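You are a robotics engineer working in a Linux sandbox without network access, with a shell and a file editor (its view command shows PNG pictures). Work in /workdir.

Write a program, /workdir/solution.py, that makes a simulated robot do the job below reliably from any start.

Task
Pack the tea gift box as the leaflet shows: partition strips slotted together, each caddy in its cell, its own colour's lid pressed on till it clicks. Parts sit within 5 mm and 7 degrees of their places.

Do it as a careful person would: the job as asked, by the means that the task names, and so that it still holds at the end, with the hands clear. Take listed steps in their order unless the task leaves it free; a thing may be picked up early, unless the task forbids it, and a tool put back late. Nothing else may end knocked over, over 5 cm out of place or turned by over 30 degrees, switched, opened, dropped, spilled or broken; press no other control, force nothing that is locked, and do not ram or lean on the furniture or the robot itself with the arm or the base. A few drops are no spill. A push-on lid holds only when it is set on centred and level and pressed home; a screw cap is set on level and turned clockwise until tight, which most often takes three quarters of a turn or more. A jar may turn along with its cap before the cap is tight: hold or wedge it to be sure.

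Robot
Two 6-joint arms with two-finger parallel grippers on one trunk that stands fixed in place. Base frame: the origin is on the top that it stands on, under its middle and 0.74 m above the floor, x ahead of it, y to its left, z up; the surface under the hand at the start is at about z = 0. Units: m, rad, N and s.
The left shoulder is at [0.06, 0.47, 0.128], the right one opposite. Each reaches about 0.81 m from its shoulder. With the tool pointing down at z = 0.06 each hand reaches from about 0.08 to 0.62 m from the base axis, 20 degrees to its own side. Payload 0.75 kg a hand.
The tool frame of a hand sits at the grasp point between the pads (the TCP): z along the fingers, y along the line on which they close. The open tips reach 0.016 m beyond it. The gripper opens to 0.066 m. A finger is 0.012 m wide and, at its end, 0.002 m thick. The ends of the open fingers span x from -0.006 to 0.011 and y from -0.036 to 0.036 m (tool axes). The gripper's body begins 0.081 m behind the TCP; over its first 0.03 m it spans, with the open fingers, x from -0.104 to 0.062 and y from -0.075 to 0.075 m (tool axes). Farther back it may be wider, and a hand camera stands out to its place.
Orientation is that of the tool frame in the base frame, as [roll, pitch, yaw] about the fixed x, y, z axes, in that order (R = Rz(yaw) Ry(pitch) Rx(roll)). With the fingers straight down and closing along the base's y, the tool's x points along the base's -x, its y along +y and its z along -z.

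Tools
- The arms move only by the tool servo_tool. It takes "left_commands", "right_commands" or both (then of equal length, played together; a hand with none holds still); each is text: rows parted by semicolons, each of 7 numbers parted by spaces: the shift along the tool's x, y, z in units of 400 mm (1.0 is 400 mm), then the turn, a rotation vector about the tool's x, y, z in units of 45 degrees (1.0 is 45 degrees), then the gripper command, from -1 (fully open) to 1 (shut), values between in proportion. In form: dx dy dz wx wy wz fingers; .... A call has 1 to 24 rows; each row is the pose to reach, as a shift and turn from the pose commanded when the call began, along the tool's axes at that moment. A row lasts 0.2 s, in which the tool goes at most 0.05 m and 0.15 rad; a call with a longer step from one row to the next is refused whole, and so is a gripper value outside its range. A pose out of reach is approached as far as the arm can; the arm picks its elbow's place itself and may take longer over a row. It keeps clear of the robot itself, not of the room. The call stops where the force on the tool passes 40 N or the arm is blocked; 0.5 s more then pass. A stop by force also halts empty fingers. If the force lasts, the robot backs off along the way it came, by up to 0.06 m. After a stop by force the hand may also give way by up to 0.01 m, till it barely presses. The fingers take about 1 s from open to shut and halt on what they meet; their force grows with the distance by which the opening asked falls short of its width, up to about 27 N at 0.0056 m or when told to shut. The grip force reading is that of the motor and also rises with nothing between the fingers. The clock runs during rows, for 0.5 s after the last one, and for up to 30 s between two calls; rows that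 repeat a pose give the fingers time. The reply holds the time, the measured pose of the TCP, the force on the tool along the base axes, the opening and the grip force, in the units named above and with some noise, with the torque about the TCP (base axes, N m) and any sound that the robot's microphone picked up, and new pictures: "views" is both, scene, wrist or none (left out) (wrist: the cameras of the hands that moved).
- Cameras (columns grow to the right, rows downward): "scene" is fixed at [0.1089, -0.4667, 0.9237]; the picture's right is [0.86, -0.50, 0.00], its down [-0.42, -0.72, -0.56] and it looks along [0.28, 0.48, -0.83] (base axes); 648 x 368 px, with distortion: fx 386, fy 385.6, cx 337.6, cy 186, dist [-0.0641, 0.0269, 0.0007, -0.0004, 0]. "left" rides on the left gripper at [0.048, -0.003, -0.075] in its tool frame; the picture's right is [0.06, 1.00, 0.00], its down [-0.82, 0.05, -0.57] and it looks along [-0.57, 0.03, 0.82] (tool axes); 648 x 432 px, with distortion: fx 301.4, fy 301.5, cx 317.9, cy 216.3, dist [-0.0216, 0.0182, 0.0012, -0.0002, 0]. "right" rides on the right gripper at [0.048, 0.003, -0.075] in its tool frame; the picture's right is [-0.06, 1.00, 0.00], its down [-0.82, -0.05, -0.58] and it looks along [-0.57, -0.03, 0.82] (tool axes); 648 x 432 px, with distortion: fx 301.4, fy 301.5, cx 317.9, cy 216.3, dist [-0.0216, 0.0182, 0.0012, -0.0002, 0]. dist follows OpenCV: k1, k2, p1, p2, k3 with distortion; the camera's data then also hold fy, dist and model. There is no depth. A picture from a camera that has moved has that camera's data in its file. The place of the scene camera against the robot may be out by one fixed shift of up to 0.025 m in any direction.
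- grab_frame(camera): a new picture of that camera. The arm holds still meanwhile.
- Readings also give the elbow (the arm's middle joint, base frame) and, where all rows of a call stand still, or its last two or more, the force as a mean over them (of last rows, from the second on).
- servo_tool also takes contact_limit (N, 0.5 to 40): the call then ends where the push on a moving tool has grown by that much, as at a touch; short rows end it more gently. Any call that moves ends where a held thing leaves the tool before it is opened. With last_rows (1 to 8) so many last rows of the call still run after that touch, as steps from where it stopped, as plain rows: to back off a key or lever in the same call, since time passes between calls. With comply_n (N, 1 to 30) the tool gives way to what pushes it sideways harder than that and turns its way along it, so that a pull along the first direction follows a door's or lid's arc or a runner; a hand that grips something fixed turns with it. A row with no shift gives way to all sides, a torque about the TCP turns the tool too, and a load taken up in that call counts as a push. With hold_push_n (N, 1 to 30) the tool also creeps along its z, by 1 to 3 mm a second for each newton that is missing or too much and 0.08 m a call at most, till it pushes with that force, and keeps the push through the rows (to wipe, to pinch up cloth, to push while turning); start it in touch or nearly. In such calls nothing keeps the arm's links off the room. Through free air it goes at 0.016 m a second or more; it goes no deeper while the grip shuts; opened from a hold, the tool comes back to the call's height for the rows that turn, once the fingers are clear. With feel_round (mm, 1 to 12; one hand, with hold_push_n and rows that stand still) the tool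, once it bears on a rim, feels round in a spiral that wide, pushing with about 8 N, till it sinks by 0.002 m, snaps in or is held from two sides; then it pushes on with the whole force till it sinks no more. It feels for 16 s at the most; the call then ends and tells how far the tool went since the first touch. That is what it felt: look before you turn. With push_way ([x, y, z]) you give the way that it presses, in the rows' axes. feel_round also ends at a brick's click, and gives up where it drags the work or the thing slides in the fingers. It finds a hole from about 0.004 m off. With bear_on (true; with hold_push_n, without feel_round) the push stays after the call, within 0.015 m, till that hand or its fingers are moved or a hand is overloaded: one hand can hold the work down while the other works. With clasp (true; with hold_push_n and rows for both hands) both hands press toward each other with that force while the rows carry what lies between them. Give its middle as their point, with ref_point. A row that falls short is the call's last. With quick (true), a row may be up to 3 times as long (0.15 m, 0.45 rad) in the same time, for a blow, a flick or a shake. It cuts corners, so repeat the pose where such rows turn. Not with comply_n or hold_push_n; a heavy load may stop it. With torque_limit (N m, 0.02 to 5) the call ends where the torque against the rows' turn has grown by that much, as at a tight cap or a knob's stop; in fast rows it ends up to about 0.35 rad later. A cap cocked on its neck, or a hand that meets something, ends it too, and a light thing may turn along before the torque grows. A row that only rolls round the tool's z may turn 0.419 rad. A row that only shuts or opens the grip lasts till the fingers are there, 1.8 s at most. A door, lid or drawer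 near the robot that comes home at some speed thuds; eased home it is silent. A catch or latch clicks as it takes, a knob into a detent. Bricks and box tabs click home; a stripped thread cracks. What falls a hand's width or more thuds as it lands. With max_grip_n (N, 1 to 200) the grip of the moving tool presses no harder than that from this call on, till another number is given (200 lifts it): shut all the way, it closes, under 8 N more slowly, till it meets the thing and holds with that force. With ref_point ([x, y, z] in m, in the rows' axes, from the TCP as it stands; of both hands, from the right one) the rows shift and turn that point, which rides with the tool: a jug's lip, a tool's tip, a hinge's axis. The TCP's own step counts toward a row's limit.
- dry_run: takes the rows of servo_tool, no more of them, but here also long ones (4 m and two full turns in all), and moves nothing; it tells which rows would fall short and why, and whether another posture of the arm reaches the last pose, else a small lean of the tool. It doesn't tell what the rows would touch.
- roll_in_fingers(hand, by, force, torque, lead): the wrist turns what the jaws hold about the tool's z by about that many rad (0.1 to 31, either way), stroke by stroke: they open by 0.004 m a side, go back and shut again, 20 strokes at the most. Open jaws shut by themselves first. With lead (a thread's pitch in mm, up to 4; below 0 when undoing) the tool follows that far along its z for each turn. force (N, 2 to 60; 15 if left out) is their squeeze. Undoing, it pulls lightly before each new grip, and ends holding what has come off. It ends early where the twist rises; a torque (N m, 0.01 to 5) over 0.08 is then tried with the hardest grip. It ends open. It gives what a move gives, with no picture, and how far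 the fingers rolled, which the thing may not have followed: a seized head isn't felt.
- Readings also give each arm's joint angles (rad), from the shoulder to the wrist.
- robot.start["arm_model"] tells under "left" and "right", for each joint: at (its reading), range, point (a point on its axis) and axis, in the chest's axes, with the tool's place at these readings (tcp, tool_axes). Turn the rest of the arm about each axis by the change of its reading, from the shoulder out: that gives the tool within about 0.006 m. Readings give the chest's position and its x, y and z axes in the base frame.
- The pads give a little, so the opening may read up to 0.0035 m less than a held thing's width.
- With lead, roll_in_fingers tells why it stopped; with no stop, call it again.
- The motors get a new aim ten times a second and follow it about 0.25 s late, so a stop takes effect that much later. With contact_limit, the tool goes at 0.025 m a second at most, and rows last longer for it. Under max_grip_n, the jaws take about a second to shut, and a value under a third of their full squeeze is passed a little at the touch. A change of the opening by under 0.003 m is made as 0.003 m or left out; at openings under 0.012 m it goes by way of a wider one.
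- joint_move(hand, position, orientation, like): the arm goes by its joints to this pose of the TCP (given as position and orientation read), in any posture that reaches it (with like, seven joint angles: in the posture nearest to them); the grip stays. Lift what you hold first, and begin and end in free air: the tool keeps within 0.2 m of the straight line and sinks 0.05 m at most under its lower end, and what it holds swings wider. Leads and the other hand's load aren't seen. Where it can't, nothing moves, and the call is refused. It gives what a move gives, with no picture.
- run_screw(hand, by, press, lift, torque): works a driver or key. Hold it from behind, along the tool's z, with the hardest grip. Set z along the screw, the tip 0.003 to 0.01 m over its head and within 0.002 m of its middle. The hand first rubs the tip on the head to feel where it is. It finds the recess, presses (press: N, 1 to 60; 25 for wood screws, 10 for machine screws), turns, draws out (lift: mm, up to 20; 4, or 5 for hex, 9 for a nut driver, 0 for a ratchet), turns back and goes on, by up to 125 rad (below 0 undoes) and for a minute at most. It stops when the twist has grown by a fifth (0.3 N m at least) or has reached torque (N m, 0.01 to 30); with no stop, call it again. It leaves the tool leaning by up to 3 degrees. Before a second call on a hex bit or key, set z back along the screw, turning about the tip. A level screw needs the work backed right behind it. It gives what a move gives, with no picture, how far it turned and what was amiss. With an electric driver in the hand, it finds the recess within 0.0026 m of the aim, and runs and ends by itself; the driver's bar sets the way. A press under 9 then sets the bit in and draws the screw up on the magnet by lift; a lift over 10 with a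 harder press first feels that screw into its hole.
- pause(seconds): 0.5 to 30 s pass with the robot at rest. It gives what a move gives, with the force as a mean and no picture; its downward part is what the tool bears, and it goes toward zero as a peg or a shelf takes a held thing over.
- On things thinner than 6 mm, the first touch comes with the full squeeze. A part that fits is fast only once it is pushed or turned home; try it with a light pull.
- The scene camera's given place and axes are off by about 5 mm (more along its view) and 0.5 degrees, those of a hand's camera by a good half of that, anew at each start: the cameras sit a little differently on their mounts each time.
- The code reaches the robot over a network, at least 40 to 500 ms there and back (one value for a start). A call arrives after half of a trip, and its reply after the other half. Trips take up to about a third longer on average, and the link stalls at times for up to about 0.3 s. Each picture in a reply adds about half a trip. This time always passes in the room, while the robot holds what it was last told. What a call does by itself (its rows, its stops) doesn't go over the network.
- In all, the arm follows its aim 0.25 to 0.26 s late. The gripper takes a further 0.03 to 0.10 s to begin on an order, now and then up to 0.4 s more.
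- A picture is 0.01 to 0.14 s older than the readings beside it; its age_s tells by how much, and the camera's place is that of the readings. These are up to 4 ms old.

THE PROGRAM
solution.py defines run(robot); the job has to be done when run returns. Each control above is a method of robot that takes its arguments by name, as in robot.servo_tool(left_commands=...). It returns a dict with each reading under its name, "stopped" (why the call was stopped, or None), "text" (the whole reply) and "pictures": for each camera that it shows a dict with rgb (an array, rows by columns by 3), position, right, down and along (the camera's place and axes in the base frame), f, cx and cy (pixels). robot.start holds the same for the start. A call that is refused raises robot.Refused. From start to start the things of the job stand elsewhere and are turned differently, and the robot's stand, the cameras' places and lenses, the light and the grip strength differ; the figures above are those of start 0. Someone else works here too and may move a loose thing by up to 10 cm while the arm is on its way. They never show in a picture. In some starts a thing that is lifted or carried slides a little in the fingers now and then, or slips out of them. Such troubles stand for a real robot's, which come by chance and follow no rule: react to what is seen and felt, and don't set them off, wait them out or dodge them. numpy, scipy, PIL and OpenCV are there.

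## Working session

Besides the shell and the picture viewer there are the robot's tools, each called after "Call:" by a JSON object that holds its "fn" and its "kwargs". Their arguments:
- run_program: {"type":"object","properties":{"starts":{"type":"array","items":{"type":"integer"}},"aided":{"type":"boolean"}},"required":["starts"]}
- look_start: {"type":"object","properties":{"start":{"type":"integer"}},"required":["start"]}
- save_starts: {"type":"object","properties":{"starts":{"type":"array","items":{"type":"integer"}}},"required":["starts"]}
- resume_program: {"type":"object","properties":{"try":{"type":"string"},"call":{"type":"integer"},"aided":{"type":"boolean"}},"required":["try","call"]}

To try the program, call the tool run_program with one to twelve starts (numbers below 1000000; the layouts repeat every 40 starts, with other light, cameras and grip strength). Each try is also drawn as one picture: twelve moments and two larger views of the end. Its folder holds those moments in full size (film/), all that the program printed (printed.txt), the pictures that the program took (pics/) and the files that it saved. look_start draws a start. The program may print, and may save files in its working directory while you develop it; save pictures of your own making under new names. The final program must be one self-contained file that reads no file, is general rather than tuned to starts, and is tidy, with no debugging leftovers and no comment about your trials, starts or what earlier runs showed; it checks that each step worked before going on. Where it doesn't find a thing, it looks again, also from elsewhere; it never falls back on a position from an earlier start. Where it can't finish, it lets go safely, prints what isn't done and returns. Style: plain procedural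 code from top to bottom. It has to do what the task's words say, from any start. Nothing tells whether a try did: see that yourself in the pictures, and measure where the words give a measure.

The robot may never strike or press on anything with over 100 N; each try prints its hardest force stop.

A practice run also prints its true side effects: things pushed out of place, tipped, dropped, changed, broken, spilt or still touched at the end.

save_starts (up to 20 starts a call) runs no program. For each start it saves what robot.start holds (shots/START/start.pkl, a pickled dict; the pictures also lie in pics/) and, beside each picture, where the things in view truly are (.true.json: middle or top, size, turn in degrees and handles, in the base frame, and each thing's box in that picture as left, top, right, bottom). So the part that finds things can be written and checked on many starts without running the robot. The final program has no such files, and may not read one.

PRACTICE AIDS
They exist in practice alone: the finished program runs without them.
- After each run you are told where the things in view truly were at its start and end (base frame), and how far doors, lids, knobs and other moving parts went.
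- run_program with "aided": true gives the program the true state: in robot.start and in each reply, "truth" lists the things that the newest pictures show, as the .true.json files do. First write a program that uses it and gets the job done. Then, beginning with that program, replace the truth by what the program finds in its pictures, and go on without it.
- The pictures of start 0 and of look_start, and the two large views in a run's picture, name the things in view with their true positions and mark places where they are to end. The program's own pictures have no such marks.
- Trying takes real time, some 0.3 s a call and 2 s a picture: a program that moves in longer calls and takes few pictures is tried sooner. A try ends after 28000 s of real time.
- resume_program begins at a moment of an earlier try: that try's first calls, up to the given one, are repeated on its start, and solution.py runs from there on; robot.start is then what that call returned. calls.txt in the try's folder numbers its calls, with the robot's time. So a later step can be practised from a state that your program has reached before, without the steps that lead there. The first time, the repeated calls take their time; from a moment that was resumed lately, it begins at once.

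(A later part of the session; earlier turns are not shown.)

Call:
{"fn": "run_program", "kwargs": {"starts": [5035,5036,5037,5038,5039,5040,5001,5002]}}

```text
start 5035: the program ran to its end; ended at 1221 s after 661 calls; force stops 0; side effects: none; picture: runs/045_start5035/film.png
truly, at the start (base frame, m): long partition strip middle [0.497, -0.05, 0.031], turned -90.0 degrees; short partition strip middle [0.234, -0.05, 0.031], turned -90.0 degrees; short partition strip middle [0.272, -0.05, 0.031], turned -90.0 degrees; short partition strip middle [0.31, -0.05, 0.031], turned -90.0 degrees; tea caddy middle [0.372, 0.196, 0.043], turned -102.0 degrees; tea caddy middle [0.226, 0.091, 0.043], turned -150.0 degrees; tea caddy middle [0.423, 0.322, 0.043], turned -76.0 degrees; tea caddy middle [0.479, 0.127, 0.043], turned 53.0 degrees; tea caddy middle [0.526, 0.253, 0.043], turned -171.0 degrees; tea caddy middle [0.372, 0.12, 0.043], turned -78.0 degrees; tea caddy middle [0.171, 0.195, 0.023], turned 89.0 degrees; tea caddy middle [0.224, 0.279, 0.043], turned -134.0 degrees; red caddy lid middle [0.339, -0.217, 0.016], turned -61.0 degrees; orange caddy lid middle [0.262, -0.433, 0.016], turned -19.0 degrees; yellow caddy lid middle [0.245, -0.334, 0.016], turned -92.0 degrees; green caddy lid middle [0.464, -0.409, 0.016], turned -5.0 degrees
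truly, at the end (base frame, m): long partition strip middle [0.399, -0.05, 0.035], turned -90.0 degrees; short partition strip middle [0.4, -0.104, 0.035], turned -179.0 degrees; short partition strip middle [0.399, 0.004, 0.035], turned 0.0 degrees; short partition strip middle [0.4, -0.051, 0.035], turned 180.0 degrees; tea caddy middle [0.425, 0.03, 0.047], turned -102.0 degrees; tea caddy middle [0.424, -0.023, 0.047], turned 164.0 degrees; tea caddy middle [0.425, -0.078, 0.047], turned -106.0 degrees; tea caddy middle [0.425, -0.134, 0.047], turned 115.0 degrees; tea caddy middle [0.37, 0.031, 0.047], turned -142.0 degrees; tea caddy middle [0.373, -0.023, 0.047], turned -78.0 degrees; tea caddy middle [0.372, -0.079, 0.047], turned -113.0 degrees; tea caddy middle [0.373, -0.132, 0.047], turned 166.0 degrees; red caddy lid middle [0.425, 0.03, 0.078], turned -16.0 degrees; orange caddy lid middle [0.424, -0.023, 0.078], turned 144.0 degrees; yellow caddy lid middle [0.425, -0.078, 0.078], turned -77.0 degrees; green caddy lid middle [0.425, -0.134, 0.078], turned 130.0 degrees
The box is packed.

start 5036: the program ran to its end; ended at 1409 s after 864 calls; force stops 0; side effects: none; picture: runs/045_start5036/film.png
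truly, at the start (base frame, m): long partition strip middle [0.497, -0.05, 0.031], turned -90.0 degrees; short partition strip middle [0.234, -0.05, 0.031], turned -90.0 degrees; short partition strip middle [0.272, -0.05, 0.031], turned -90.0 degrees; short partition strip middle [0.31, -0.05, 0.031], turned -90.0 degrees; tea caddy middle [0.325, 0.351, 0.039], turned -11.0 degrees; tea caddy middle [0.248, 0.139, 0.043], turned 60.0 degrees; tea caddy middle [0.418, 0.195, 0.043], turned -128.0 degrees; tea caddy middle [0.452, 0.12, 0.043], turned -102.0 degrees; tea caddy middle [0.339, 0.193, 0.043], turned -173.0 degrees; tea caddy middle [0.358, 0.11, 0.043], turned -102.0 degrees; tea caddy middle [0.235, 0.325, 0.043], turned -165.0 degrees; tea caddy middle [0.249, 0.24, 0.043], turned 85.0 degrees; red caddy lid middle [0.374, -0.205, 0.016], turned -166.0 degrees; orange caddy lid middle [0.218, -0.226, 0.016], turned 42.0 degrees; yellow caddy lid middle [0.282, -0.436, 0.015], turned 12.0 degrees; green caddy lid middle [0.53, -0.312, 0.015], turned -105.0 degrees
truly, at the end (base frame, m): long partition strip middle [0.399, -0.051, 0.035], turned -90.0 degrees; short partition strip middle [0.399, -0.105, 0.035], turned -180.0 degrees; short partition strip middle [0.4, 0.003, 0.035], turned 1.0 degrees; short partition strip middle [0.4, -0.05, 0.035], turned -179.0 degrees; tea caddy middle [0.427, 0.033, 0.047], turned 34.0 degrees; tea caddy middle [0.427, -0.023, 0.047], turned -102.0 degrees; tea caddy middle [0.427, -0.076, 0.047], turned -143.0 degrees; tea caddy middle [0.426, -0.13, 0.047], turned -112.0 degrees; tea caddy middle [0.373, 0.029, 0.047], turned -127.0 degrees; tea caddy middle [0.373, -0.024, 0.047], turned -117.0 degrees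; tea caddy middle [0.373, -0.077, 0.047], turned 135.0 degrees; tea caddy middle [0.372, -0.13, 0.047], turned 40.0 degrees; red caddy lid middle [0.427, 0.033, 0.079], turned -149.0 degrees; orange caddy lid middle [0.427, -0.023, 0.078], turned 26.0 degrees; yellow caddy lid middle [0.427, -0.076, 0.078], turned -173.0 degrees; green caddy lid middle [0.426, -0.13, 0.078], turned -91.0 degrees
red caddy: something has been moved
orange caddy: it slipped out of the fingers
green caddy: it is not where it was
green caddy: it slipped out of the fingers
The box is packed.

start 5037: the program ran to its end; ended at 1103 s after 669 calls; force stops 0; side effects: none; picture: runs/045_start5037/film.png
truly, at the start (base frame, m): long partition strip middle [0.497, -0.05, 0.031], turned -90.0 degrees; short partition strip middle [0.234, -0.05, 0.031], turned -90.0 degrees; short partition strip middle [0.272, -0.05, 0.031], turned -90.0 degrees; short partition strip middle [0.31, -0.05, 0.031], turned -90.0 degrees; tea caddy middle [0.394, 0.188, 0.043], turned 93.0 degrees; tea caddy middle [0.222, 0.102, 0.043], turned -46.0 degrees; tea caddy middle [0.458, 0.271, 0.043], turned -119.0 degrees; tea caddy middle [0.452, 0.12, 0.043], turned -102.0 degrees; tea caddy middle [0.576, 0.221, 0.023], turned -91.0 degrees; tea caddy middle [0.372, 0.12, 0.043], turned -78.0 degrees; tea caddy middle [0.277, 0.374, 0.023], turned -6.0 degrees; tea caddy middle [0.139, 0.198, 0.035], turned 84.0 degrees; red caddy lid middle [0.372, -0.22, 0.016], turned -90.0 degrees; orange caddy lid middle [0.099, -0.226, 0.008], turned 156.0 degrees; yellow caddy lid middle [0.206, -0.371, 0.013], turned -101.0 degrees; green caddy lid middle [0.496, -0.288, 0.016],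 turned 22.0 degrees
truly, at the end (base frame, m): long partition strip middle [0.402, -0.049, 0.035], turned -90.0 degrees; short partition strip middle [0.401, -0.103, 0.035], turned 180.0 degrees; short partition strip middle [0.402, 0.004, 0.035], turned 0.0 degrees; short partition strip middle [0.402, -0.049, 0.035], turned 180.0 degrees; tea caddy middle [0.43, 0.033, 0.047], turned 92.0 degrees; tea caddy middle [0.428, -0.021, 0.047], turned -76.0 degrees; tea caddy middle [0.428, -0.076, 0.047], turned -150.0 degrees; tea caddy middle [0.428, -0.129, 0.047], turned -87.0 degrees; tea caddy middle [0.377, 0.033, 0.047], turned -126.0 degrees; tea caddy middle [0.375, -0.023, 0.047], turned -123.0 degrees; tea caddy middle [0.374, -0.075, 0.047], turned -171.0 degrees; tea caddy middle [0.374, -0.127, 0.047], turned 70.0 degrees; red caddy lid middle [0.43, 0.033, 0.078], turned -30.0 degrees; orange caddy lid middle [0.428, -0.021, 0.079], turned 111.0 degrees; yellow caddy lid middle [0.428, -0.076, 0.078], turned 109.0 degrees; green caddy lid middle [0.428, -0.129, 0.079], turned 22.0 degrees
The box is packed.

start 5038: the program ran to its end; ended at 1022 s after 613 calls; force stops 0; side effects: none; picture: runs/045_start5038/film.png
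truly, at the start (base frame, m): long partition strip middle [0.497, -0.05, 0.031], turned -90.0 degrees; short partition strip middle [0.234, -0.05, 0.031], turned -90.0 degrees; short partition strip middle [0.272, -0.05, 0.031], turned -90.0 degrees; short partition strip middle [0.31, -0.05, 0.031], turned -90.0 degrees; tea caddy middle [0.45, 0.283, 0.043], turned 72.0 degrees; tea caddy middle [0.228, 0.091, 0.043], turned -17.0 degrees; tea caddy middle [0.376, 0.373, 0.023], turned 177.0 degrees; tea caddy middle [0.452, 0.12, 0.043], turned -102.0 degrees; tea caddy middle [0.52, 0.21, 0.043], turned -119.0 degrees; tea caddy middle [0.363, 0.151, 0.043], turned 93.0 degrees; tea caddy middle [0.22, 0.215, 0.043], turned 16.0 degrees; tea caddy middle [0.289, 0.281, 0.043], turned 172.0 degrees; red caddy lid middle [0.372, -0.22, 0.016], turned -90.0 degrees; orange caddy lid middle [0.199, -0.363, 0.013], turned -59.0 degrees; yellow caddy lid middle [0.286, -0.33, 0.016], turned 28.0 degrees; green caddy lid middle [0.524, -0.338, 0.016], turned -82.0 degrees
truly, at the end (base frame, m): long partition strip middle [0.4, -0.051, 0.035], turned -90.0 degrees; short partition strip middle [0.399, -0.104, 0.035], turned -179.0 degrees; short partition strip middle [0.399, 0.003, 0.035], turned 0.0 degrees; short partition strip middle [0.4, -0.05, 0.035], turned 180.0 degrees; tea caddy middle [0.426, 0.031, 0.047], turned 57.0 degrees; tea caddy middle [0.426, -0.025, 0.047], turned -47.0 degrees; tea caddy middle [0.428, -0.076, 0.047], turned 169.0 degrees; tea caddy middle [0.427, -0.13, 0.047], turned -57.0 degrees; tea caddy middle [0.372, 0.03, 0.047], turned -75.0 degrees; tea caddy middle [0.371, -0.024, 0.047], turned 108.0 degrees; tea caddy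 middle [0.373, -0.075, 0.047], turned -14.0 degrees; tea caddy middle [0.372, -0.13, 0.047], turned 130.0 degrees; red caddy lid middle [0.426, 0.031, 0.078], turned -41.0 degrees; orange caddy lid middle [0.426, -0.025, 0.078], turned 166.0 degrees; yellow caddy lid middle [0.428, -0.076, 0.079], turned 43.0 degrees; green caddy lid middle [0.427, -0.13, 0.078], turned -12.0 degrees
The box is packed.

start 5039: the program ran to its end; ended at 1130 s after 667 calls; force stops 0; side effects: none; picture: runs/045_start5039/film.png
truly, at the start (base frame, m): long partition strip middle [0.497, -0.05, 0.031], turned -90.0 degrees; short partition strip middle [0.234, -0.05, 0.031], turned -90.0 degrees; short partition strip middle [0.272, -0.05, 0.031], turned -90.0 degrees; short partition strip middle [0.31, -0.05, 0.031], turned -90.0 degrees; tea caddy middle [0.372, 0.196, 0.043], turned -102.0 degrees; tea caddy middle [0.231, 0.096, 0.043], turned -7.0 degrees; tea caddy middle [0.388, 0.313, 0.043], turned -5.0 degrees; tea caddy middle [0.452, 0.12, 0.043], turned -102.0 degrees; tea caddy middle [0.475, 0.209, 0.043], turned 21.0 degrees; tea caddy middle [0.372, 0.12, 0.043], turned -78.0 degrees; tea caddy middle [0.232, 0.302, 0.043], turned -3.0 degrees; tea caddy middle [0.19, 0.191, 0.035], turned -10.0 degrees; red caddy lid middle [0.379, -0.208, 0.016], turned 14.0 degrees; orange caddy lid middle [0.265, -0.419, 0.016], turned 23.0 degrees; yellow caddy lid middle [0.131, -0.149, 0.008], turned -3.0 degrees; green caddy lid middle [0.442, -0.401, 0.016], turned 3.0 degrees
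truly, at the end (base frame, m): long partition strip middle [0.398, -0.051, 0.035], turned -90.0 degrees; short partition strip middle [0.398, -0.105, 0.035], turned -179.0 degrees; short partition strip middle [0.397, 0.003, 0.035], turned -1.0 degrees; short partition strip middle [0.398, -0.051, 0.035], turned -180.0 degrees; tea caddy middle [0.424, 0.029, 0.047], turned -147.0 degrees; tea caddy middle [0.425, -0.025, 0.047], turned -22.0 degrees; tea caddy middle [0.424, -0.078, 0.047], turned -5.0 degrees; tea caddy middle [0.426, -0.131, 0.047], turned -132.0 degrees; tea caddy middle [0.37, 0.029, 0.047], turned 36.0 degrees; tea caddy middle [0.369, -0.022, 0.047], turned -124.0 degrees; tea caddy middle [0.371, -0.077, 0.047], turned -63.0 degrees; tea caddy middle [0.372, -0.132, 0.047], turned -40.0 degrees; red caddy lid middle [0.424, 0.029, 0.078], turned -31.0 degrees; orange caddy lid middle [0.425, -0.025, 0.078], turned 53.0 degrees; yellow caddy lid middle [0.424, -0.077, 0.079], turned -3.0 degrees; green caddy lid middle [0.426, -0.131, 0.078], turned 15.0 degrees
red caddy: it is not where it was
red lid: it does not sit right
The box is packed.

start 5040: the program ran to its end; ended at 1036 s after 638 calls; force stops 0; side effects: none; picture: runs/045_start5040/film.png
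truly, at the start (base frame, m): long partition strip middle [0.497, -0.05, 0.031], turned -90.0 degrees; short partition strip middle [0.234, -0.05, 0.031], turned -90.0 degrees; short partition strip middle [0.272, -0.05, 0.031], turned -90.0 degrees; short partition strip middle [0.31, -0.05, 0.031], turned -90.0 degrees; tea caddy middle [0.546, 0.212, 0.039], turned 67.0 degrees; tea caddy middle [0.25, 0.132, 0.043], turned 33.0 degrees; tea caddy middle [0.396, 0.265, 0.043], turned -111.0 degrees; tea caddy middle [0.474, 0.118, 0.043], turned -110.0 degrees; tea caddy middle [0.479, 0.288, 0.043], turned 65.0 degrees; tea caddy middle [0.372, 0.12, 0.043], turned -78.0 degrees; tea caddy middle [0.245, 0.289, 0.043], turned 71.0 degrees; tea caddy middle [0.166, 0.366, 0.035], turned 159.0 degrees; red caddy lid middle [0.372, -0.22, 0.016], turned -90.0 degrees; orange caddy lid middle [0.257, -0.301, 0.016], turned 14.0 degrees; yellow caddy lid middle [0.23, -0.228, 0.016], turned 8.0 degrees; green caddy lid middle [0.462, -0.387, 0.016], turned -55.0 degrees
truly, at the end (base frame, m): long partition strip middle [0.399, -0.051, 0.035], turned -91.0 degrees; short partition strip middle [0.398, -0.104, 0.035], turned 180.0 degrees; short partition strip middle [0.399, 0.004, 0.035], turned -1.0 degrees; short partition strip middle [0.399, -0.05, 0.035], turned -179.0 degrees; tea caddy middle [0.428, 0.032, 0.047], turned 21.0 degrees; tea caddy middle [0.427, -0.025, 0.047], turned 17.0 degrees; tea caddy middle [0.427, -0.078, 0.047], turned -142.0 degrees; tea caddy middle [0.426, -0.132, 0.047], turned -111.0 degrees; tea caddy middle [0.374, 0.031, 0.047], turned 94.0 degrees; tea caddy middle [0.374, -0.024, 0.047], turned -108.0 degrees;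 tea caddy middle [0.373, -0.078, 0.047], turned 25.0 degrees; tea caddy middle [0.371, -0.13, 0.047], turned 128.0 degrees; red caddy lid middle [0.428, 0.032, 0.079], turned -31.0 degrees; orange caddy lid middle [0.427, -0.025, 0.078], turned 13.0 degrees; yellow caddy lid middle [0.427, -0.078, 0.079], turned 23.0 degrees; green caddy lid middle [0.426, -0.132, 0.079], turned -57.0 degrees
The box is packed.

start 5001: the program ran to its end; ended at 1052 s after 626 calls; force stops 0; side effects: none; picture: runs/045_start5001/film.png
truly, at the start (base frame, m): long partition strip middle [0.497, -0.05, 0.031], turned -90.0 degrees; short partition strip middle [0.234, -0.05, 0.031], turned -90.0 degrees; short partition strip middle [0.272, -0.05, 0.031], turned -90.0 degrees; short partition strip middle [0.31, -0.05, 0.031], turned -90.0 degrees; tea caddy middle [0.355, 0.193, 0.043], turned 21.0 degrees; tea caddy middle [0.192, 0.129, 0.038], turned -10.0 degrees; tea caddy middle [0.402, 0.296, 0.043], turned 69.0 degrees; tea caddy middle [0.474, 0.134, 0.043], turned -84.0 degrees; tea caddy middle [0.515, 0.209, 0.043], turned -114.0 degrees; tea caddy middle [0.372, 0.12, 0.043], turned -78.0 degrees; tea caddy middle [0.099, 0.197, 0.035], turned 62.0 degrees; tea caddy middle [0.255, 0.366, 0.035], turned -135.0 degrees; red caddy lid middle [0.369, -0.235, 0.016], turned 93.0 degrees; orange caddy lid middle [0.224, -0.389, 0.016], turned 111.0 degrees; yellow caddy lid middle [0.143, -0.3, 0.008], turned 135.0 degrees; green caddy lid middle [0.454, -0.329, 0.016], turned -143.0 degrees
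truly, at the end (base frame, m): long partition strip middle [0.399, -0.05, 0.035], turned -90.0 degrees; short partition strip middle [0.399, -0.104, 0.035], turned -180.0 degrees; short partition strip middle [0.399, 0.003, 0.035], turned -1.0 degrees; short partition strip middle [0.399, -0.05, 0.035], turned -180.0 degrees; tea caddy middle [0.427, 0.031, 0.047], turned 36.0 degrees; tea caddy middle [0.425, -0.024, 0.047], turned 110.0 degrees; tea caddy middle [0.427, -0.078, 0.047], turned 39.0 degrees; tea caddy middle [0.427, -0.129, 0.047], turned -128.0 degrees; tea caddy middle [0.372, 0.029, 0.047], turned -84.0 degrees; tea caddy middle [0.374, -0.022, 0.047], turned -63.0 degrees; tea caddy middle [0.372, -0.078, 0.047], turned 61.0 degrees; tea caddy middle [0.375, -0.131, 0.047], turned -164.0 degrees; red caddy lid middle [0.427, 0.031, 0.079], turned 78.0 degrees; orange caddy lid middle [0.425, -0.024, 0.078], turned 127.0 degrees; yellow caddy lid middle [0.427, -0.078, 0.078], turned 135.0 degrees; green caddy lid middle [0.427, -0.129, 0.078], turned -67.0 degrees
The box is packed.

start 5002: the program ran to its end; ended at 1343 s after 750 calls; force stops 0; side effects: none; picture: runs/045_start5002/film.png
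truly, at the start (base frame, m): long partition strip middle [0.497, -0.05, 0.031], turned -90.0 degrees; short partition strip middle [0.234, -0.05, 0.031], turned -90.0 degrees; short partition strip middle [0.272, -0.05, 0.031], turned -90.0 degrees; short partition strip middle [0.31, -0.05, 0.031], turned -90.0 degrees; tea caddy middle [0.372, 0.196, 0.043], turned -102.0 degrees; tea caddy middle [0.175, 0.115, 0.023], turned -93.0 degrees; tea caddy middle [0.375, 0.305, 0.043], turned -81.0 degrees; tea caddy middle [0.452, 0.12, 0.043], turned -102.0 degrees; tea caddy middle [0.49, 0.19, 0.043], turned -26.0 degrees; tea caddy middle [0.372, 0.12, 0.043], turned -78.0 degrees; tea caddy middle [0.284, 0.212, 0.043], turned -124.0 degrees; tea caddy middle [0.276, 0.365, 0.035], turned 85.0 degrees; red caddy lid middle [0.372, -0.22, 0.016], turned -90.0 degrees; orange caddy lid middle [0.265, -0.387, 0.016], turned -169.0 degrees; yellow caddy lid middle [0.214, -0.28, 0.015], turned -160.0 degrees; green caddy lid middle [0.479, -0.283, 0.016], turned -89.0 degrees
truly, at the end (base frame, m): long partition strip middle [0.401, -0.051, 0.035], turned -90.0 degrees; short partition strip middle [0.401, -0.104, 0.035], turned 180.0 degrees; short partition strip middle [0.401, 0.004, 0.035], turned 1.0 degrees; short partition strip middle [0.401, -0.051, 0.035], turned 177.0 degrees; tea caddy middle [0.429, 0.03, 0.047], turned -102.0 degrees; tea caddy middle [0.428, -0.02, 0.047], turned -12.0 degrees; tea caddy middle [0.429, -0.078, 0.047], turned -126.0 degrees; tea caddy middle [0.427, -0.13, 0.047], turned -87.0 degrees; tea caddy middle [0.375, 0.031, 0.047], turned 19.0 degrees; tea caddy middle [0.375, -0.024, 0.047], turned -129.0 degrees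; tea caddy middle [0.374, -0.077, 0.047], turned -168.0 degrees; tea caddy middle [0.373, -0.129, 0.047], turned 73.0 degrees; red caddy lid middle [0.429, 0.03, 0.078], turned -60.0 degrees; orange caddy lid middle [0.428, -0.02, 0.078], turned 160.0 degrees; yellow caddy lid middle [0.429, -0.078, 0.079], turned 93.0 degrees; green caddy lid middle [0.427, -0.13, 0.078], turned -29.0 degrees
orange caddy: something has been moved
green caddy: it is not where it was
orange lid: it does not sit right
The box is packed.
```

Call:
{"fn": "run_program", "kwargs": {"starts": [5003,5004,5005,5007,5008,5009,5010,5012]}}

```text
start 5003: the program ran to its end; ended at 1227 s after 686 calls; force stops 0; side effects: none; picture: runs/046_start5003/film.png
truly, at the start (base frame, m): long partition strip middle [0.497, -0.05, 0.031], turned -90.0 degrees; short partition strip middle [0.234, -0.05, 0.031], turned -90.0 degrees; short partition strip middle [0.272, -0.05, 0.031], turned -90.0 degrees; short partition strip middle [0.31, -0.05, 0.031], turned -90.0 degrees; tea caddy middle [0.372, 0.196, 0.043], turned -102.0 degrees; tea caddy middle [0.166, 0.11, 0.035], turned 90.0 degrees; tea caddy middle [0.416, 0.298, 0.043], turned 17.0 degrees; tea caddy middle [0.444, 0.136, 0.043], turned -148.0 degrees; tea caddy middle [0.456, 0.215, 0.043], turned 138.0 degrees; tea caddy middle [0.372, 0.12, 0.043], turned -78.0 degrees; tea caddy middle [0.195, 0.31, 0.039], turned 109.0 degrees; tea caddy middle [0.115, 0.187, 0.035], turned 81.0 degrees; red caddy lid middle [0.372, -0.22, 0.016], turned -90.0 degrees; orange caddy lid middle [0.199, -0.275, 0.013], turned 118.0 degrees; yellow caddy lid middle [0.197, -0.356, 0.012], turned 15.0 degrees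; green caddy lid middle [0.378, -0.417, 0.016], turned 156.0 degrees
truly, at the end (base frame, m): long partition strip middle [0.4, -0.051, 0.035], turned -90.0 degrees; short partition strip middle [0.399, -0.104, 0.035], turned -180.0 degrees; short partition strip middle [0.399, 0.003, 0.035], turned -1.0 degrees; short partition strip middle [0.4, -0.05, 0.035], turned 178.0 degrees; tea caddy middle [0.428, 0.028, 0.047], turned -102.0 degrees; tea caddy middle [0.426, -0.025, 0.047], turned 44.0 degrees; tea caddy middle [0.427, -0.079, 0.047], turned -43.0 degrees; tea caddy middle [0.428, -0.132, 0.047], turned -104.0 degrees; tea caddy middle [0.374, 0.031, 0.047], turned 123.0 degrees; tea caddy middle [0.374, -0.024, 0.047], turned -93.0 degrees; tea caddy middle [0.374, -0.078, 0.047], turned 54.0 degrees; tea caddy middle [0.373, -0.131, 0.047], turned 95.0 degrees; red caddy lid middle [0.428, 0.028, 0.078], turned -28.0 degrees; orange caddy lid middle [0.426, -0.025, 0.078], turned -2.0 degrees; yellow caddy lid middle [0.427, -0.079, 0.078], turned -121.0 degrees; green caddy lid middle [0.428, -0.132, 0.078], turned -138.0 degrees
red lid: it is not where it was
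The box is packed.

start 5004: the program ran to its end; ended at 1116 s after 745 calls; force stops 0; side effects: none; picture: runs/046_start5004/film.png
truly, at the start (base frame, m): long partition strip middle [0.497, 0.0, 0.031], turned -90.0 degrees; short partition strip middle [0.234, 0.0, 0.031], turned -90.0 degrees; short partition strip middle [0.272, 0.0, 0.031], turned -90.0 degrees; short partition strip middle [0.31, 0.0, 0.031], turned -90.0 degrees; tea caddy middle [0.46, 0.339, 0.043], turned -68.0 degrees; tea caddy middle [0.461, 0.246, 0.043], turned -104.0 degrees; tea caddy middle [0.452, 0.17, 0.043], turned -102.0 degrees; tea caddy middle [0.582, 0.258, 0.023], turned 90.0 degrees; tea caddy middle [0.377, 0.198, 0.043], turned 89.0 degrees; tea caddy middle [0.242, 0.316, 0.043], turned -79.0 degrees; tea caddy middle [0.292, 0.246, 0.043], turned -90.0 degrees; red caddy lid middle [0.372, -0.17, 0.016], turned -90.0 degrees; orange caddy lid middle [0.226, -0.144, 0.016], turned -108.0 degrees; yellow caddy lid middle [0.261, -0.264, 0.016], turned -43.0 degrees; green caddy lid middle [0.485, -0.235, 0.016], turned -94.0 degrees; white caddy lid middle [0.286, -0.365, 0.016], turned 112.0 degrees
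truly, at the end (base frame, m): long partition strip middle [0.401, -0.001, 0.035], turned -90.0 degrees; short partition strip middle [0.402, -0.055, 0.035], turned 180.0 degrees; short partition strip middle [0.401, 0.053, 0.035], turned -1.0 degrees; short partition strip middle [0.401, -0.001, 0.035], turned 0.0 degrees; tea caddy middle [0.427, 0.08, 0.047], turned -69.0 degrees; tea caddy middle [0.428, 0.025, 0.047], turned 120.0 degrees; tea caddy middle [0.43, -0.027, 0.047], turned -134.0 degrees; tea caddy middle [0.428, -0.08, 0.047], turned -56.0 degrees; tea caddy middle [0.376, 0.08, 0.047], turned -61.0 degrees; tea caddy middle [0.375, 0.027, 0.047], turned 74.0 degrees; tea caddy middle [0.375, -0.027, 0.047], turned -109.0 degrees; tea caddy middle [0.374, -0.081, 0.047], turned -135.0 degrees; red caddy lid middle [0.427, 0.079, 0.079], turned -120.0 degrees; orange caddy lid middle [0.428, 0.025, 0.078], turned -63.0 degrees; yellow caddy lid middle [0.43, -0.027, 0.078], turned -13.0 degrees; green caddy lid middle [0.428, -0.08, 0.078], turned -110.0 degrees
The box is packed.

start 5005: the program ran to its end; ended at 1420 s after 750 calls; force stops 0; side effects: none; picture: runs/046_start5005/film.png
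truly, at the start (base frame, m): long partition strip middle [0.497, 0.05, 0.031], turned -90.0 degrees; short partition strip middle [0.234, 0.05, 0.031], turned -90.0 degrees; short partition strip middle [0.272, 0.05, 0.031], turned -90.0 degrees; short partition strip middle [0.31, 0.05, 0.031], turned -90.0 degrees; tea caddy middle [0.359, 0.365, 0.043], turned 171.0 degrees; tea caddy middle [0.163, 0.252, 0.023], turned 84.0 degrees; tea caddy middle [0.445, 0.406, 0.043], turned -53.0 degrees; tea caddy middle [0.454, 0.251, 0.043], turned -5.0 degrees; tea caddy middle [0.578, 0.309, 0.023], turned -89.0 degrees; tea caddy middle [0.376, 0.244, 0.043], turned 118.0 degrees; tea caddy middle [0.289, 0.312, 0.043], turned 69.0 degrees; tea caddy middle [0.157, 0.349, 0.035], turned 56.0 degrees; red caddy lid middle [0.372, -0.12, 0.016], turned -90.0 degrees; orange caddy lid middle [0.253, -0.192, 0.016], turned 47.0 degrees; yellow caddy lid middle [0.26, -0.049, 0.016], turned 82.0 degrees; green caddy lid middle [0.442, -0.249, 0.016], turned 91.0 degrees
truly, at the end (base frame, m): long partition strip middle [0.402, 0.05, 0.035], turned -90.0 degrees; short partition strip middle [0.402, -0.003, 0.035], turned 0.0 degrees; short partition strip middle [0.402, 0.104, 0.035], turned 0.0 degrees; short partition strip middle [0.402, 0.05, 0.035], turned 0.0 degrees; tea caddy middle [0.428, 0.13, 0.047], turned 173.0 degrees; tea caddy middle [0.43, 0.076, 0.047], turned -90.0 degrees; tea caddy middle [0.429, 0.023, 0.047], turned -98.0 degrees; tea caddy middle [0.429, -0.03, 0.047], turned -65.0 degrees; tea caddy middle [0.374, 0.13, 0.047], turned -113.0 degrees; tea caddy middle [0.376, 0.075, 0.047], turned -166.0 degrees; tea caddy middle [0.375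, 0.024, 0.047], turned 159.0 degrees; tea caddy middle [0.376, -0.031, 0.047], turned 26.0 degrees; red caddy lid middle [0.428, 0.13, 0.078], turned -75.0 degrees; orange caddy lid middle [0.43, 0.076, 0.078], turned 3.0 degrees; yellow caddy lid middle [0.429, 0.023, 0.078], turned 53.0 degrees; green caddy lid middle [0.429, -0.03, 0.078], turned 122.0 degrees
red caddy: it is not where it was
The box is packed.

start 5007: the program ran to its end; ended at 1065 s after 591 calls; force stops 0; side effects: none; picture: runs/046_start5007/film.png
truly, at the start (base frame, m): long partition strip middle [0.447, 0.0, 0.031], turned -90.0 degrees; short partition strip middle [0.184, 0.0, 0.031], turned -90.0 degrees; short partition strip middle [0.222, 0.0, 0.031], turned -90.0 degrees; short partition strip middle [0.26, 0.0, 0.031], turned -90.0 degrees; tea caddy middle [0.305, 0.238, 0.043], turned 164.0 degrees; tea caddy middle [0.148, 0.181, 0.039], turned -145.0 degrees; tea caddy middle [0.383, 0.357, 0.043], turned 101.0 degrees; tea caddy middle [0.428, 0.179, 0.043], turned -110.0 degrees; tea caddy middle [0.454, 0.267, 0.043], turned -100.0 degrees; tea caddy middle [0.322, 0.17, 0.043], turned -78.0 degrees; tea caddy middle [0.183, 0.262, 0.043], turned 98.0 degrees; tea caddy middle [0.124, 0.336, 0.023], turned 93.0 degrees; red caddy lid middle [0.331, -0.158, 0.016], turned 83.0 degrees; orange caddy lid middle [0.227, -0.353, 0.016], turned 87.0 degrees; yellow caddy lid middle [0.241, -0.148, 0.016], turned 12.0 degrees; green caddy lid middle [0.349, -0.389, 0.014], turned -165.0 degrees
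truly, at the end (base frame, m): long partition strip middle [0.352, -0.001, 0.035], turned -90.0 degrees; short partition strip middle [0.353, -0.055, 0.035], turned 180.0 degrees; short partition strip middle [0.351, 0.054, 0.035], turned 1.0 degrees; short partition strip middle [0.352, 0.0, 0.035], turned 1.0 degrees; tea caddy middle [0.378, 0.08, 0.047], turned 164.0 degrees; tea caddy middle [0.38, 0.028, 0.047], turned -26.0 degrees; tea caddy middle [0.378, -0.028, 0.047], turned 56.0 degrees; tea caddy middle [0.378, -0.082, 0.047], turned -109.0 degrees; tea caddy middle [0.326, 0.082, 0.047], turned -114.0 degrees; tea caddy middle [0.325, 0.024, 0.047], turned 12.0 degrees; tea caddy middle [0.325, -0.028, 0.047], turned 54.0 degrees; tea caddy middle [0.325, -0.082, 0.047], turned -40.0 degrees; red caddy lid middle [0.378, 0.08, 0.079], turned 113.0 degrees; orange caddy lid middle [0.38, 0.028, 0.078], turned 162.0 degrees; yellow caddy lid middle [0.378, -0.028, 0.078], turned -33.0 degrees; green caddy lid middle [0.378, -0.082, 0.079], turned -29.0 degrees
The box is packed.

start 5008: the program ran to its end; ended at 1265 s after 647 calls; force stops 0; side effects: none; picture: runs/046_start5008/film.png
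truly, at the start (base frame, m): long partition strip middle [0.497, 0.05, 0.031], turned -90.0 degrees; short partition strip middle [0.234, 0.05, 0.031], turned -90.0 degrees; short partition strip middle [0.272, 0.05, 0.031], turned -90.0 degrees; short partition strip middle [0.31, 0.05, 0.031], turned -90.0 degrees; tea caddy middle [0.384, 0.312, 0.043], turned 154.0 degrees; tea caddy middle [0.168, 0.225, 0.035], turned 135.0 degrees; tea caddy middle [0.441, 0.387, 0.043], turned -99.0 degrees; tea caddy middle [0.452, 0.22, 0.043], turned -102.0 degrees; tea caddy middle [0.452, 0.296, 0.043], turned -90.0 degrees; tea caddy middle [0.372, 0.22, 0.043], turned -78.0 degrees; tea caddy middle [0.243, 0.393, 0.043], turned 54.0 degrees; tea caddy middle [0.257, 0.47, 0.035], turned 175.0 degrees; red caddy lid middle [0.368, -0.142, 0.016], turned -15.0 degrees; orange caddy lid middle [0.284, -0.081, 0.016], turned -132.0 degrees; yellow caddy lid middle [0.129, -0.105, 0.008], turned 59.0 degrees; green caddy lid middle [0.357, -0.324, 0.016], turned -1.0 degrees
truly, at the end (base frame, m): long partition strip middle [0.401, 0.048, 0.035], turned -90.0 degrees; short partition strip middle [0.401, -0.006, 0.035], turned -180.0 degrees; short partition strip middle [0.401, 0.102, 0.035], turned 0.0 degrees; short partition strip middle [0.401, 0.047, 0.035], turned 1.0 degrees; tea caddy middle [0.427, 0.13, 0.047], turned 154.0 degrees; tea caddy middle [0.427, 0.074, 0.047], turned -105.0 degrees; tea caddy middle [0.428, 0.021, 0.047], turned -144.0 degrees; tea caddy middle [0.427, -0.035, 0.047], turned -117.0 degrees; tea caddy middle [0.372, 0.129, 0.047], turned -75.0 degrees; tea caddy middle [0.373, 0.072, 0.047], turned 13.0 degrees; tea caddy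 middle [0.374, 0.02, 0.047], turned 39.0 degrees; tea caddy middle [0.375, -0.035, 0.047], turned -170.0 degrees; red caddy lid middle [0.427, 0.13, 0.078], turned -31.0 degrees; orange caddy lid middle [0.427, 0.074, 0.078], turned -162.0 degrees; yellow caddy lid middle [0.428, 0.021, 0.078], turned 89.0 degrees; green caddy lid middle [0.427, -0.035, 0.078], turned 45.0 degrees
The box is packed.

start 5009: the program ran to its end; ended at 1304 s after 643 calls; force stops 0; side effects: none; picture: runs/046_start5009/film.png
truly, at the start (base frame, m): long partition strip middle [0.497, 0.0, 0.031], turned -90.0 degrees; short partition strip middle [0.234, 0.0, 0.031], turned -90.0 degrees; short partition strip middle [0.272, 0.0, 0.031], turned -90.0 degrees; short partition strip middle [0.31, 0.0, 0.031], turned -90.0 degrees; tea caddy middle [0.374, 0.293, 0.043], turned -12.0 degrees; tea caddy middle [0.144, 0.203, 0.035], turned 56.0 degrees; tea caddy middle [0.345, 0.375, 0.043], turned 93.0 degrees; tea caddy middle [0.452, 0.17, 0.043], turned -102.0 degrees; tea caddy middle [0.473, 0.282, 0.043], turned 8.0 degrees; tea caddy middle [0.372, 0.17, 0.043], turned -78.0 degrees; tea caddy middle [0.232, 0.428, 0.023], turned 177.0 degrees; tea caddy middle [0.238, 0.281, 0.043], turned 17.0 degrees; red caddy lid middle [0.372, -0.17, 0.016], turned -90.0 degrees; orange caddy lid middle [0.083, -0.091, 0.008], turned 110.0 degrees; green caddy lid middle [0.503, -0.257, 0.016], turned -72.0 degrees; white caddy lid middle [0.246, -0.114, 0.016], turned -116.0 degrees
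truly, at the end (base frame, m): long partition strip middle [0.4, -0.001, 0.035], turned -90.0 degrees; short partition strip middle [0.4, -0.054, 0.035], turned -180.0 degrees; short partition strip middle [0.399, 0.053, 0.035], turned 0.0 degrees; short partition strip middle [0.4, -0.001, 0.035], turned 0.0 degrees; tea caddy middle [0.426, 0.08, 0.047], turned 18.0 degrees; tea caddy middle [0.427, 0.026, 0.047], turned 71.0 degrees; tea caddy middle [0.428, -0.028, 0.047], turned 78.0 degrees; tea caddy middle [0.426, -0.08, 0.047], turned -57.0 degrees; tea caddy middle [0.373, 0.079, 0.047], turned 7.0 degrees; tea caddy middle [0.373, 0.025, 0.047], turned -108.0 degrees; tea caddy middle [0.371, -0.027, 0.047], turned 157.0 degrees; tea caddy middle [0.373, -0.082, 0.047], turned -13.0 degrees; red caddy lid middle [0.427, 0.08, 0.079], turned -30.0 degrees; orange caddy lid middle [0.427, 0.026, 0.078], turned 34.0 degrees; yellow caddy lid middle [0.428, -0.028, 0.079], turned 49.0 degrees; green caddy lid middle [0.427, -0.081, 0.079], turned 63.0 degrees
The box is packed.

start 5010: the program ran to its end; ended at 1181 s after 672 calls; force stops 0; side effects: none; picture: runs/046_start5010/film.png
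truly, at the start (base frame, m): long partition strip middle [0.497, 0.0, 0.031], turned -90.0 degrees; short partition strip middle [0.234, 0.0, 0.031], turned -90.0 degrees; short partition strip middle [0.31, 0.0, 0.031], turned -90.0 degrees; tea caddy middle [0.372, 0.246, 0.043], turned -102.0 degrees; tea caddy middle [0.292, 0.17, 0.043], turned -90.0 degrees; tea caddy middle [0.461, 0.311, 0.043], turned 10.0 degrees; tea caddy middle [0.478, 0.166, 0.043], turned -146.0 degrees; tea caddy middle [0.359, 0.313, 0.043], turned -77.0 degrees; tea caddy middle [0.372, 0.17, 0.043], turned -78.0 degrees; tea caddy middle [0.282, 0.357, 0.043], turned 5.0 degrees; tea caddy middle [0.192, 0.294, 0.035], turned 53.0 degrees; red caddy lid middle [0.338, -0.189, 0.016], turned 74.0 degrees; orange caddy lid middle [0.203, -0.306, 0.013], turned 89.0 degrees; yellow caddy lid middle [0.302, -0.392, 0.013], turned 62.0 degrees; green caddy lid middle [0.438, -0.265, 0.016], turned -71.0 degrees; white caddy lid middle [0.25, -0.152, 0.016], turned -16.0 degrees
truly, at the end (base frame, m): long partition strip middle [0.401, 0.0, 0.035], turned -91.0 degrees; short partition strip middle [0.401, -0.054, 0.035], turned 179.0 degrees; short partition strip middle [0.402, 0.054, 0.035], turned -2.0 degrees; short partition strip middle [0.401, -0.001, 0.035], turned 0.0 degrees; tea caddy middle [0.43, 0.027, 0.047], turned -90.0 degrees; tea caddy middle [0.427, -0.029, 0.047], turned -49.0 degrees; tea caddy middle [0.43, -0.082, 0.047], turned -105.0 degrees; tea caddy middle [0.377, 0.08, 0.047], turned -108.0 degrees; tea caddy middle [0.376, 0.026, 0.047], turned 12.0 degrees; tea caddy middle [0.373, -0.026, 0.047], turned -55.0 degrees; tea caddy middle [0.374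, -0.08, 0.047], turned 7.0 degrees; red caddy lid middle [0.428, 0.08, 0.079], turned 44.0 degrees; orange caddy lid middle [0.43, 0.027, 0.079], turned 50.0 degrees; yellow caddy lid middle [0.427, -0.029, 0.078], turned -131.0 degrees; green caddy lid middle [0.43, -0.082, 0.079], turned 19.0 degrees; white caddy lid middle [0.377, 0.08, 0.079], turned -1.0 degrees
orange lid: it is not where it was
The box is packed.

start 5012: the program ran to its end; ended at 1063 s after 667 calls; force stops 0; side effects: none; picture: runs/046_start5012/film.png
truly, at the start (base frame, m): long partition strip middle [0.497, 0.0, 0.031], turned -90.0 degrees; short partition strip middle [0.234, 0.0, 0.031], turned -90.0 degrees; short partition strip middle [0.272, 0.0, 0.031], turned -90.0 degrees; short partition strip middle [0.31, 0.0, 0.031], turned -90.0 degrees; tea caddy middle [0.358, 0.286, 0.043], turned -50.0 degrees; tea caddy middle [0.159, 0.14, 0.035], turned -74.0 degrees; tea caddy middle [0.432, 0.364, 0.043], turned 132.0 degrees; tea caddy middle [0.485, 0.209, 0.043], turned -7.0 degrees; tea caddy middle [0.58, 0.286, 0.023], turned 98.0 degrees; tea caddy middle [0.372, 0.17, 0.043], turned -78.0 degrees; tea caddy middle [0.24, 0.338, 0.043], turned 77.0 degrees; tea caddy middle [0.166, 0.244, 0.035], turned 6.0 degrees; red caddy lid middle [0.372, -0.17, 0.016], turned -90.0 degrees; orange caddy lid middle [0.223, -0.388, 0.013], turned 58.0 degrees; yellow caddy lid middle [0.069, -0.085, 0.008], turned 70.0 degrees; green caddy lid middle [0.481, -0.345, 0.016], turned 66.0 degrees
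truly, at the end (base frame, m): long partition strip middle [0.4, -0.001, 0.035], turned -90.0 degrees; short partition strip middle [0.4, -0.054, 0.035], turned 180.0 degrees; short partition strip middle [0.4, 0.054, 0.035], turned 0.0 degrees; short partition strip middle [0.399, -0.001, 0.035], turned 0.0 degrees; tea caddy middle [0.427, 0.082, 0.047], turned -50.0 degrees; tea caddy middle [0.427, 0.027, 0.047], turned -74.0 degrees; tea caddy middle [0.427, -0.026, 0.047], turned 87.0 degrees; tea caddy middle [0.428, -0.081, 0.047], turned 42.0 degrees; tea caddy middle [0.37, 0.08, 0.047], turned -76.0 degrees; tea caddy middle [0.373, 0.025, 0.047], turned 12.0 degrees; tea caddy middle [0.372, -0.027, 0.047], turned 33.0 degrees; tea caddy middle [0.372, -0.082, 0.047], turned 5.0 degrees; red caddy lid middle [0.427, 0.082, 0.078], turned -120.0 degrees; orange caddy lid middle [0.428, 0.027, 0.079], turned -106.0 degrees; yellow caddy lid middle [0.427, -0.026, 0.079], turned -5.0 degrees; green caddy lid middle [0.428, -0.081, 0.078], turned 96.0 degrees
The box is packed.
```

```bash
cd /workdir; md5sum solution.py dev/final_043.py; cat dev/ends.py | head -40; cat dev/ends2.py | head -40; ls
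```

```text
775cdea078ff8121ba075860e04e154b  solution.py
775cdea078ff8121ba075860e04e154b  dev/final_043.py
import sys,glob,cv2,numpy as np
ims=[]
for d in sorted(glob.glob(f'/workdir/runs/{sys.argv[1]}_start*')):
    f=sorted(glob.glob(d+'/pics/*_left.png')+glob.glob(d+'/pics/*_right.png'),key=lambda f:int(f.split('/')[-1].split('_')[0]))[-1]
    im=cv2.imread(f)[:330,110:550]; cv2.putText(im,d.split('start')[-1],(5,22),0,0.7,(0,255,255),2); ims.append(im)
ims+=[0*ims[0]]*(-len(ims)%4); cv2.imwrite('/workdir/tmp/a.png',np.vstack([np.hstack(ims[i:i+4]) for i in range(0,len(ims),4)]))
import sys,glob,cv2,numpy as np
ims=[]
for d in sorted(glob.glob(f'/workdir/runs/{sys.argv[1]}_start*')):
    im=cv2.imread(sorted(glob.glob(d+'/film/*.png'))[-1]); h,w=im.shape[:2]
    im=cv2.resize(im[int(.2*h):int(.75*h),int(.36*w):int(.70*w)],(390,350),interpolation=cv2.INTER_CUBIC); cv2.putText(im,d.split('start')[-1],(5,22),0,0.7,(0,255,255),2); ims.append(im)
ims+=[0*ims[0]]*(-len(ims)%4); cv2.imwrite('/workdir/tmp/a.png',np.vstack([np.hstack(ims[i:i+4]) for i in range(0,len(ims),4)]))
__pycache__
dev
pics
runs
shots
solution.py
start0
tmp
```

```bash
cd /workdir/dev; python ends.py '04[56]' && cp /workdir/tmp/a.png /workdir/tmp/ends_hand.png; python ends2.py '04[56]' && cp /workdir/tmp/a.png /workdir/tmp/ends_film.png; ls /workdir/runs | tail -20; for d in /workdir/runs/04[3-6]_start*; do echo "$(basename $d): $(tail -1 $d/printed.txt)"; done
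```

```text
044_start5030
044_start5031
044_start5033
044_start5034
045_start5001
045_start5002
045_start5035
045_start5036
045_start5037
045_start5038
045_start5039
045_start5040
046_start5003
046_start5004
046_start5005
046_start5007
046_start5008
046_start5009
046_start5010
046_start5012
043_start5006: The box is packed.
043_start5011: The box is packed.
043_start5013: The box is packed.
043_start5014: The box is packed.
043_start5015: The box is packed.
043_start5016: The box is packed.
043_start5017: The box is packed.
043_start5018: The box is packed.
043_start5019: The box is packed.
043_start5020: The box is packed.
043_start5021: The box is packed.
043_start5032: The box is packed.
044_start5022: The box is packed.
044_start5023: The box is packed.
044_start5024: The box is packed.
044_start5025: The box is packed.
044_start5026: The box is packed.
044_start5027: The box is packed.
044_start5028: The box is packed.
044_start5029: The box is packed.
044_start5030: The box is packed.
044_start5031: The box is packed.
044_start5033: The box is packed.
044_start5034: The box is packed.
045_start5001: The box is packed.
045_start5002: The box is packed.
045_start5035: The box is packed.
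045_start5036: The box is packed.
045_start5037: The box is packed.
045_start5038: The box is packed.
045_start5039: The box is packed.
045_start5040: The box is packed.
046_start5003: The box is packed.
046_start5004: The box is packed.
046_start5005: The box is packed.
046_start5007: The box is packed.
046_start5008: The box is packed.
046_start5009: The box is packed.
046_start5010: The box is packed.
046_start5012: The box is packed.
```

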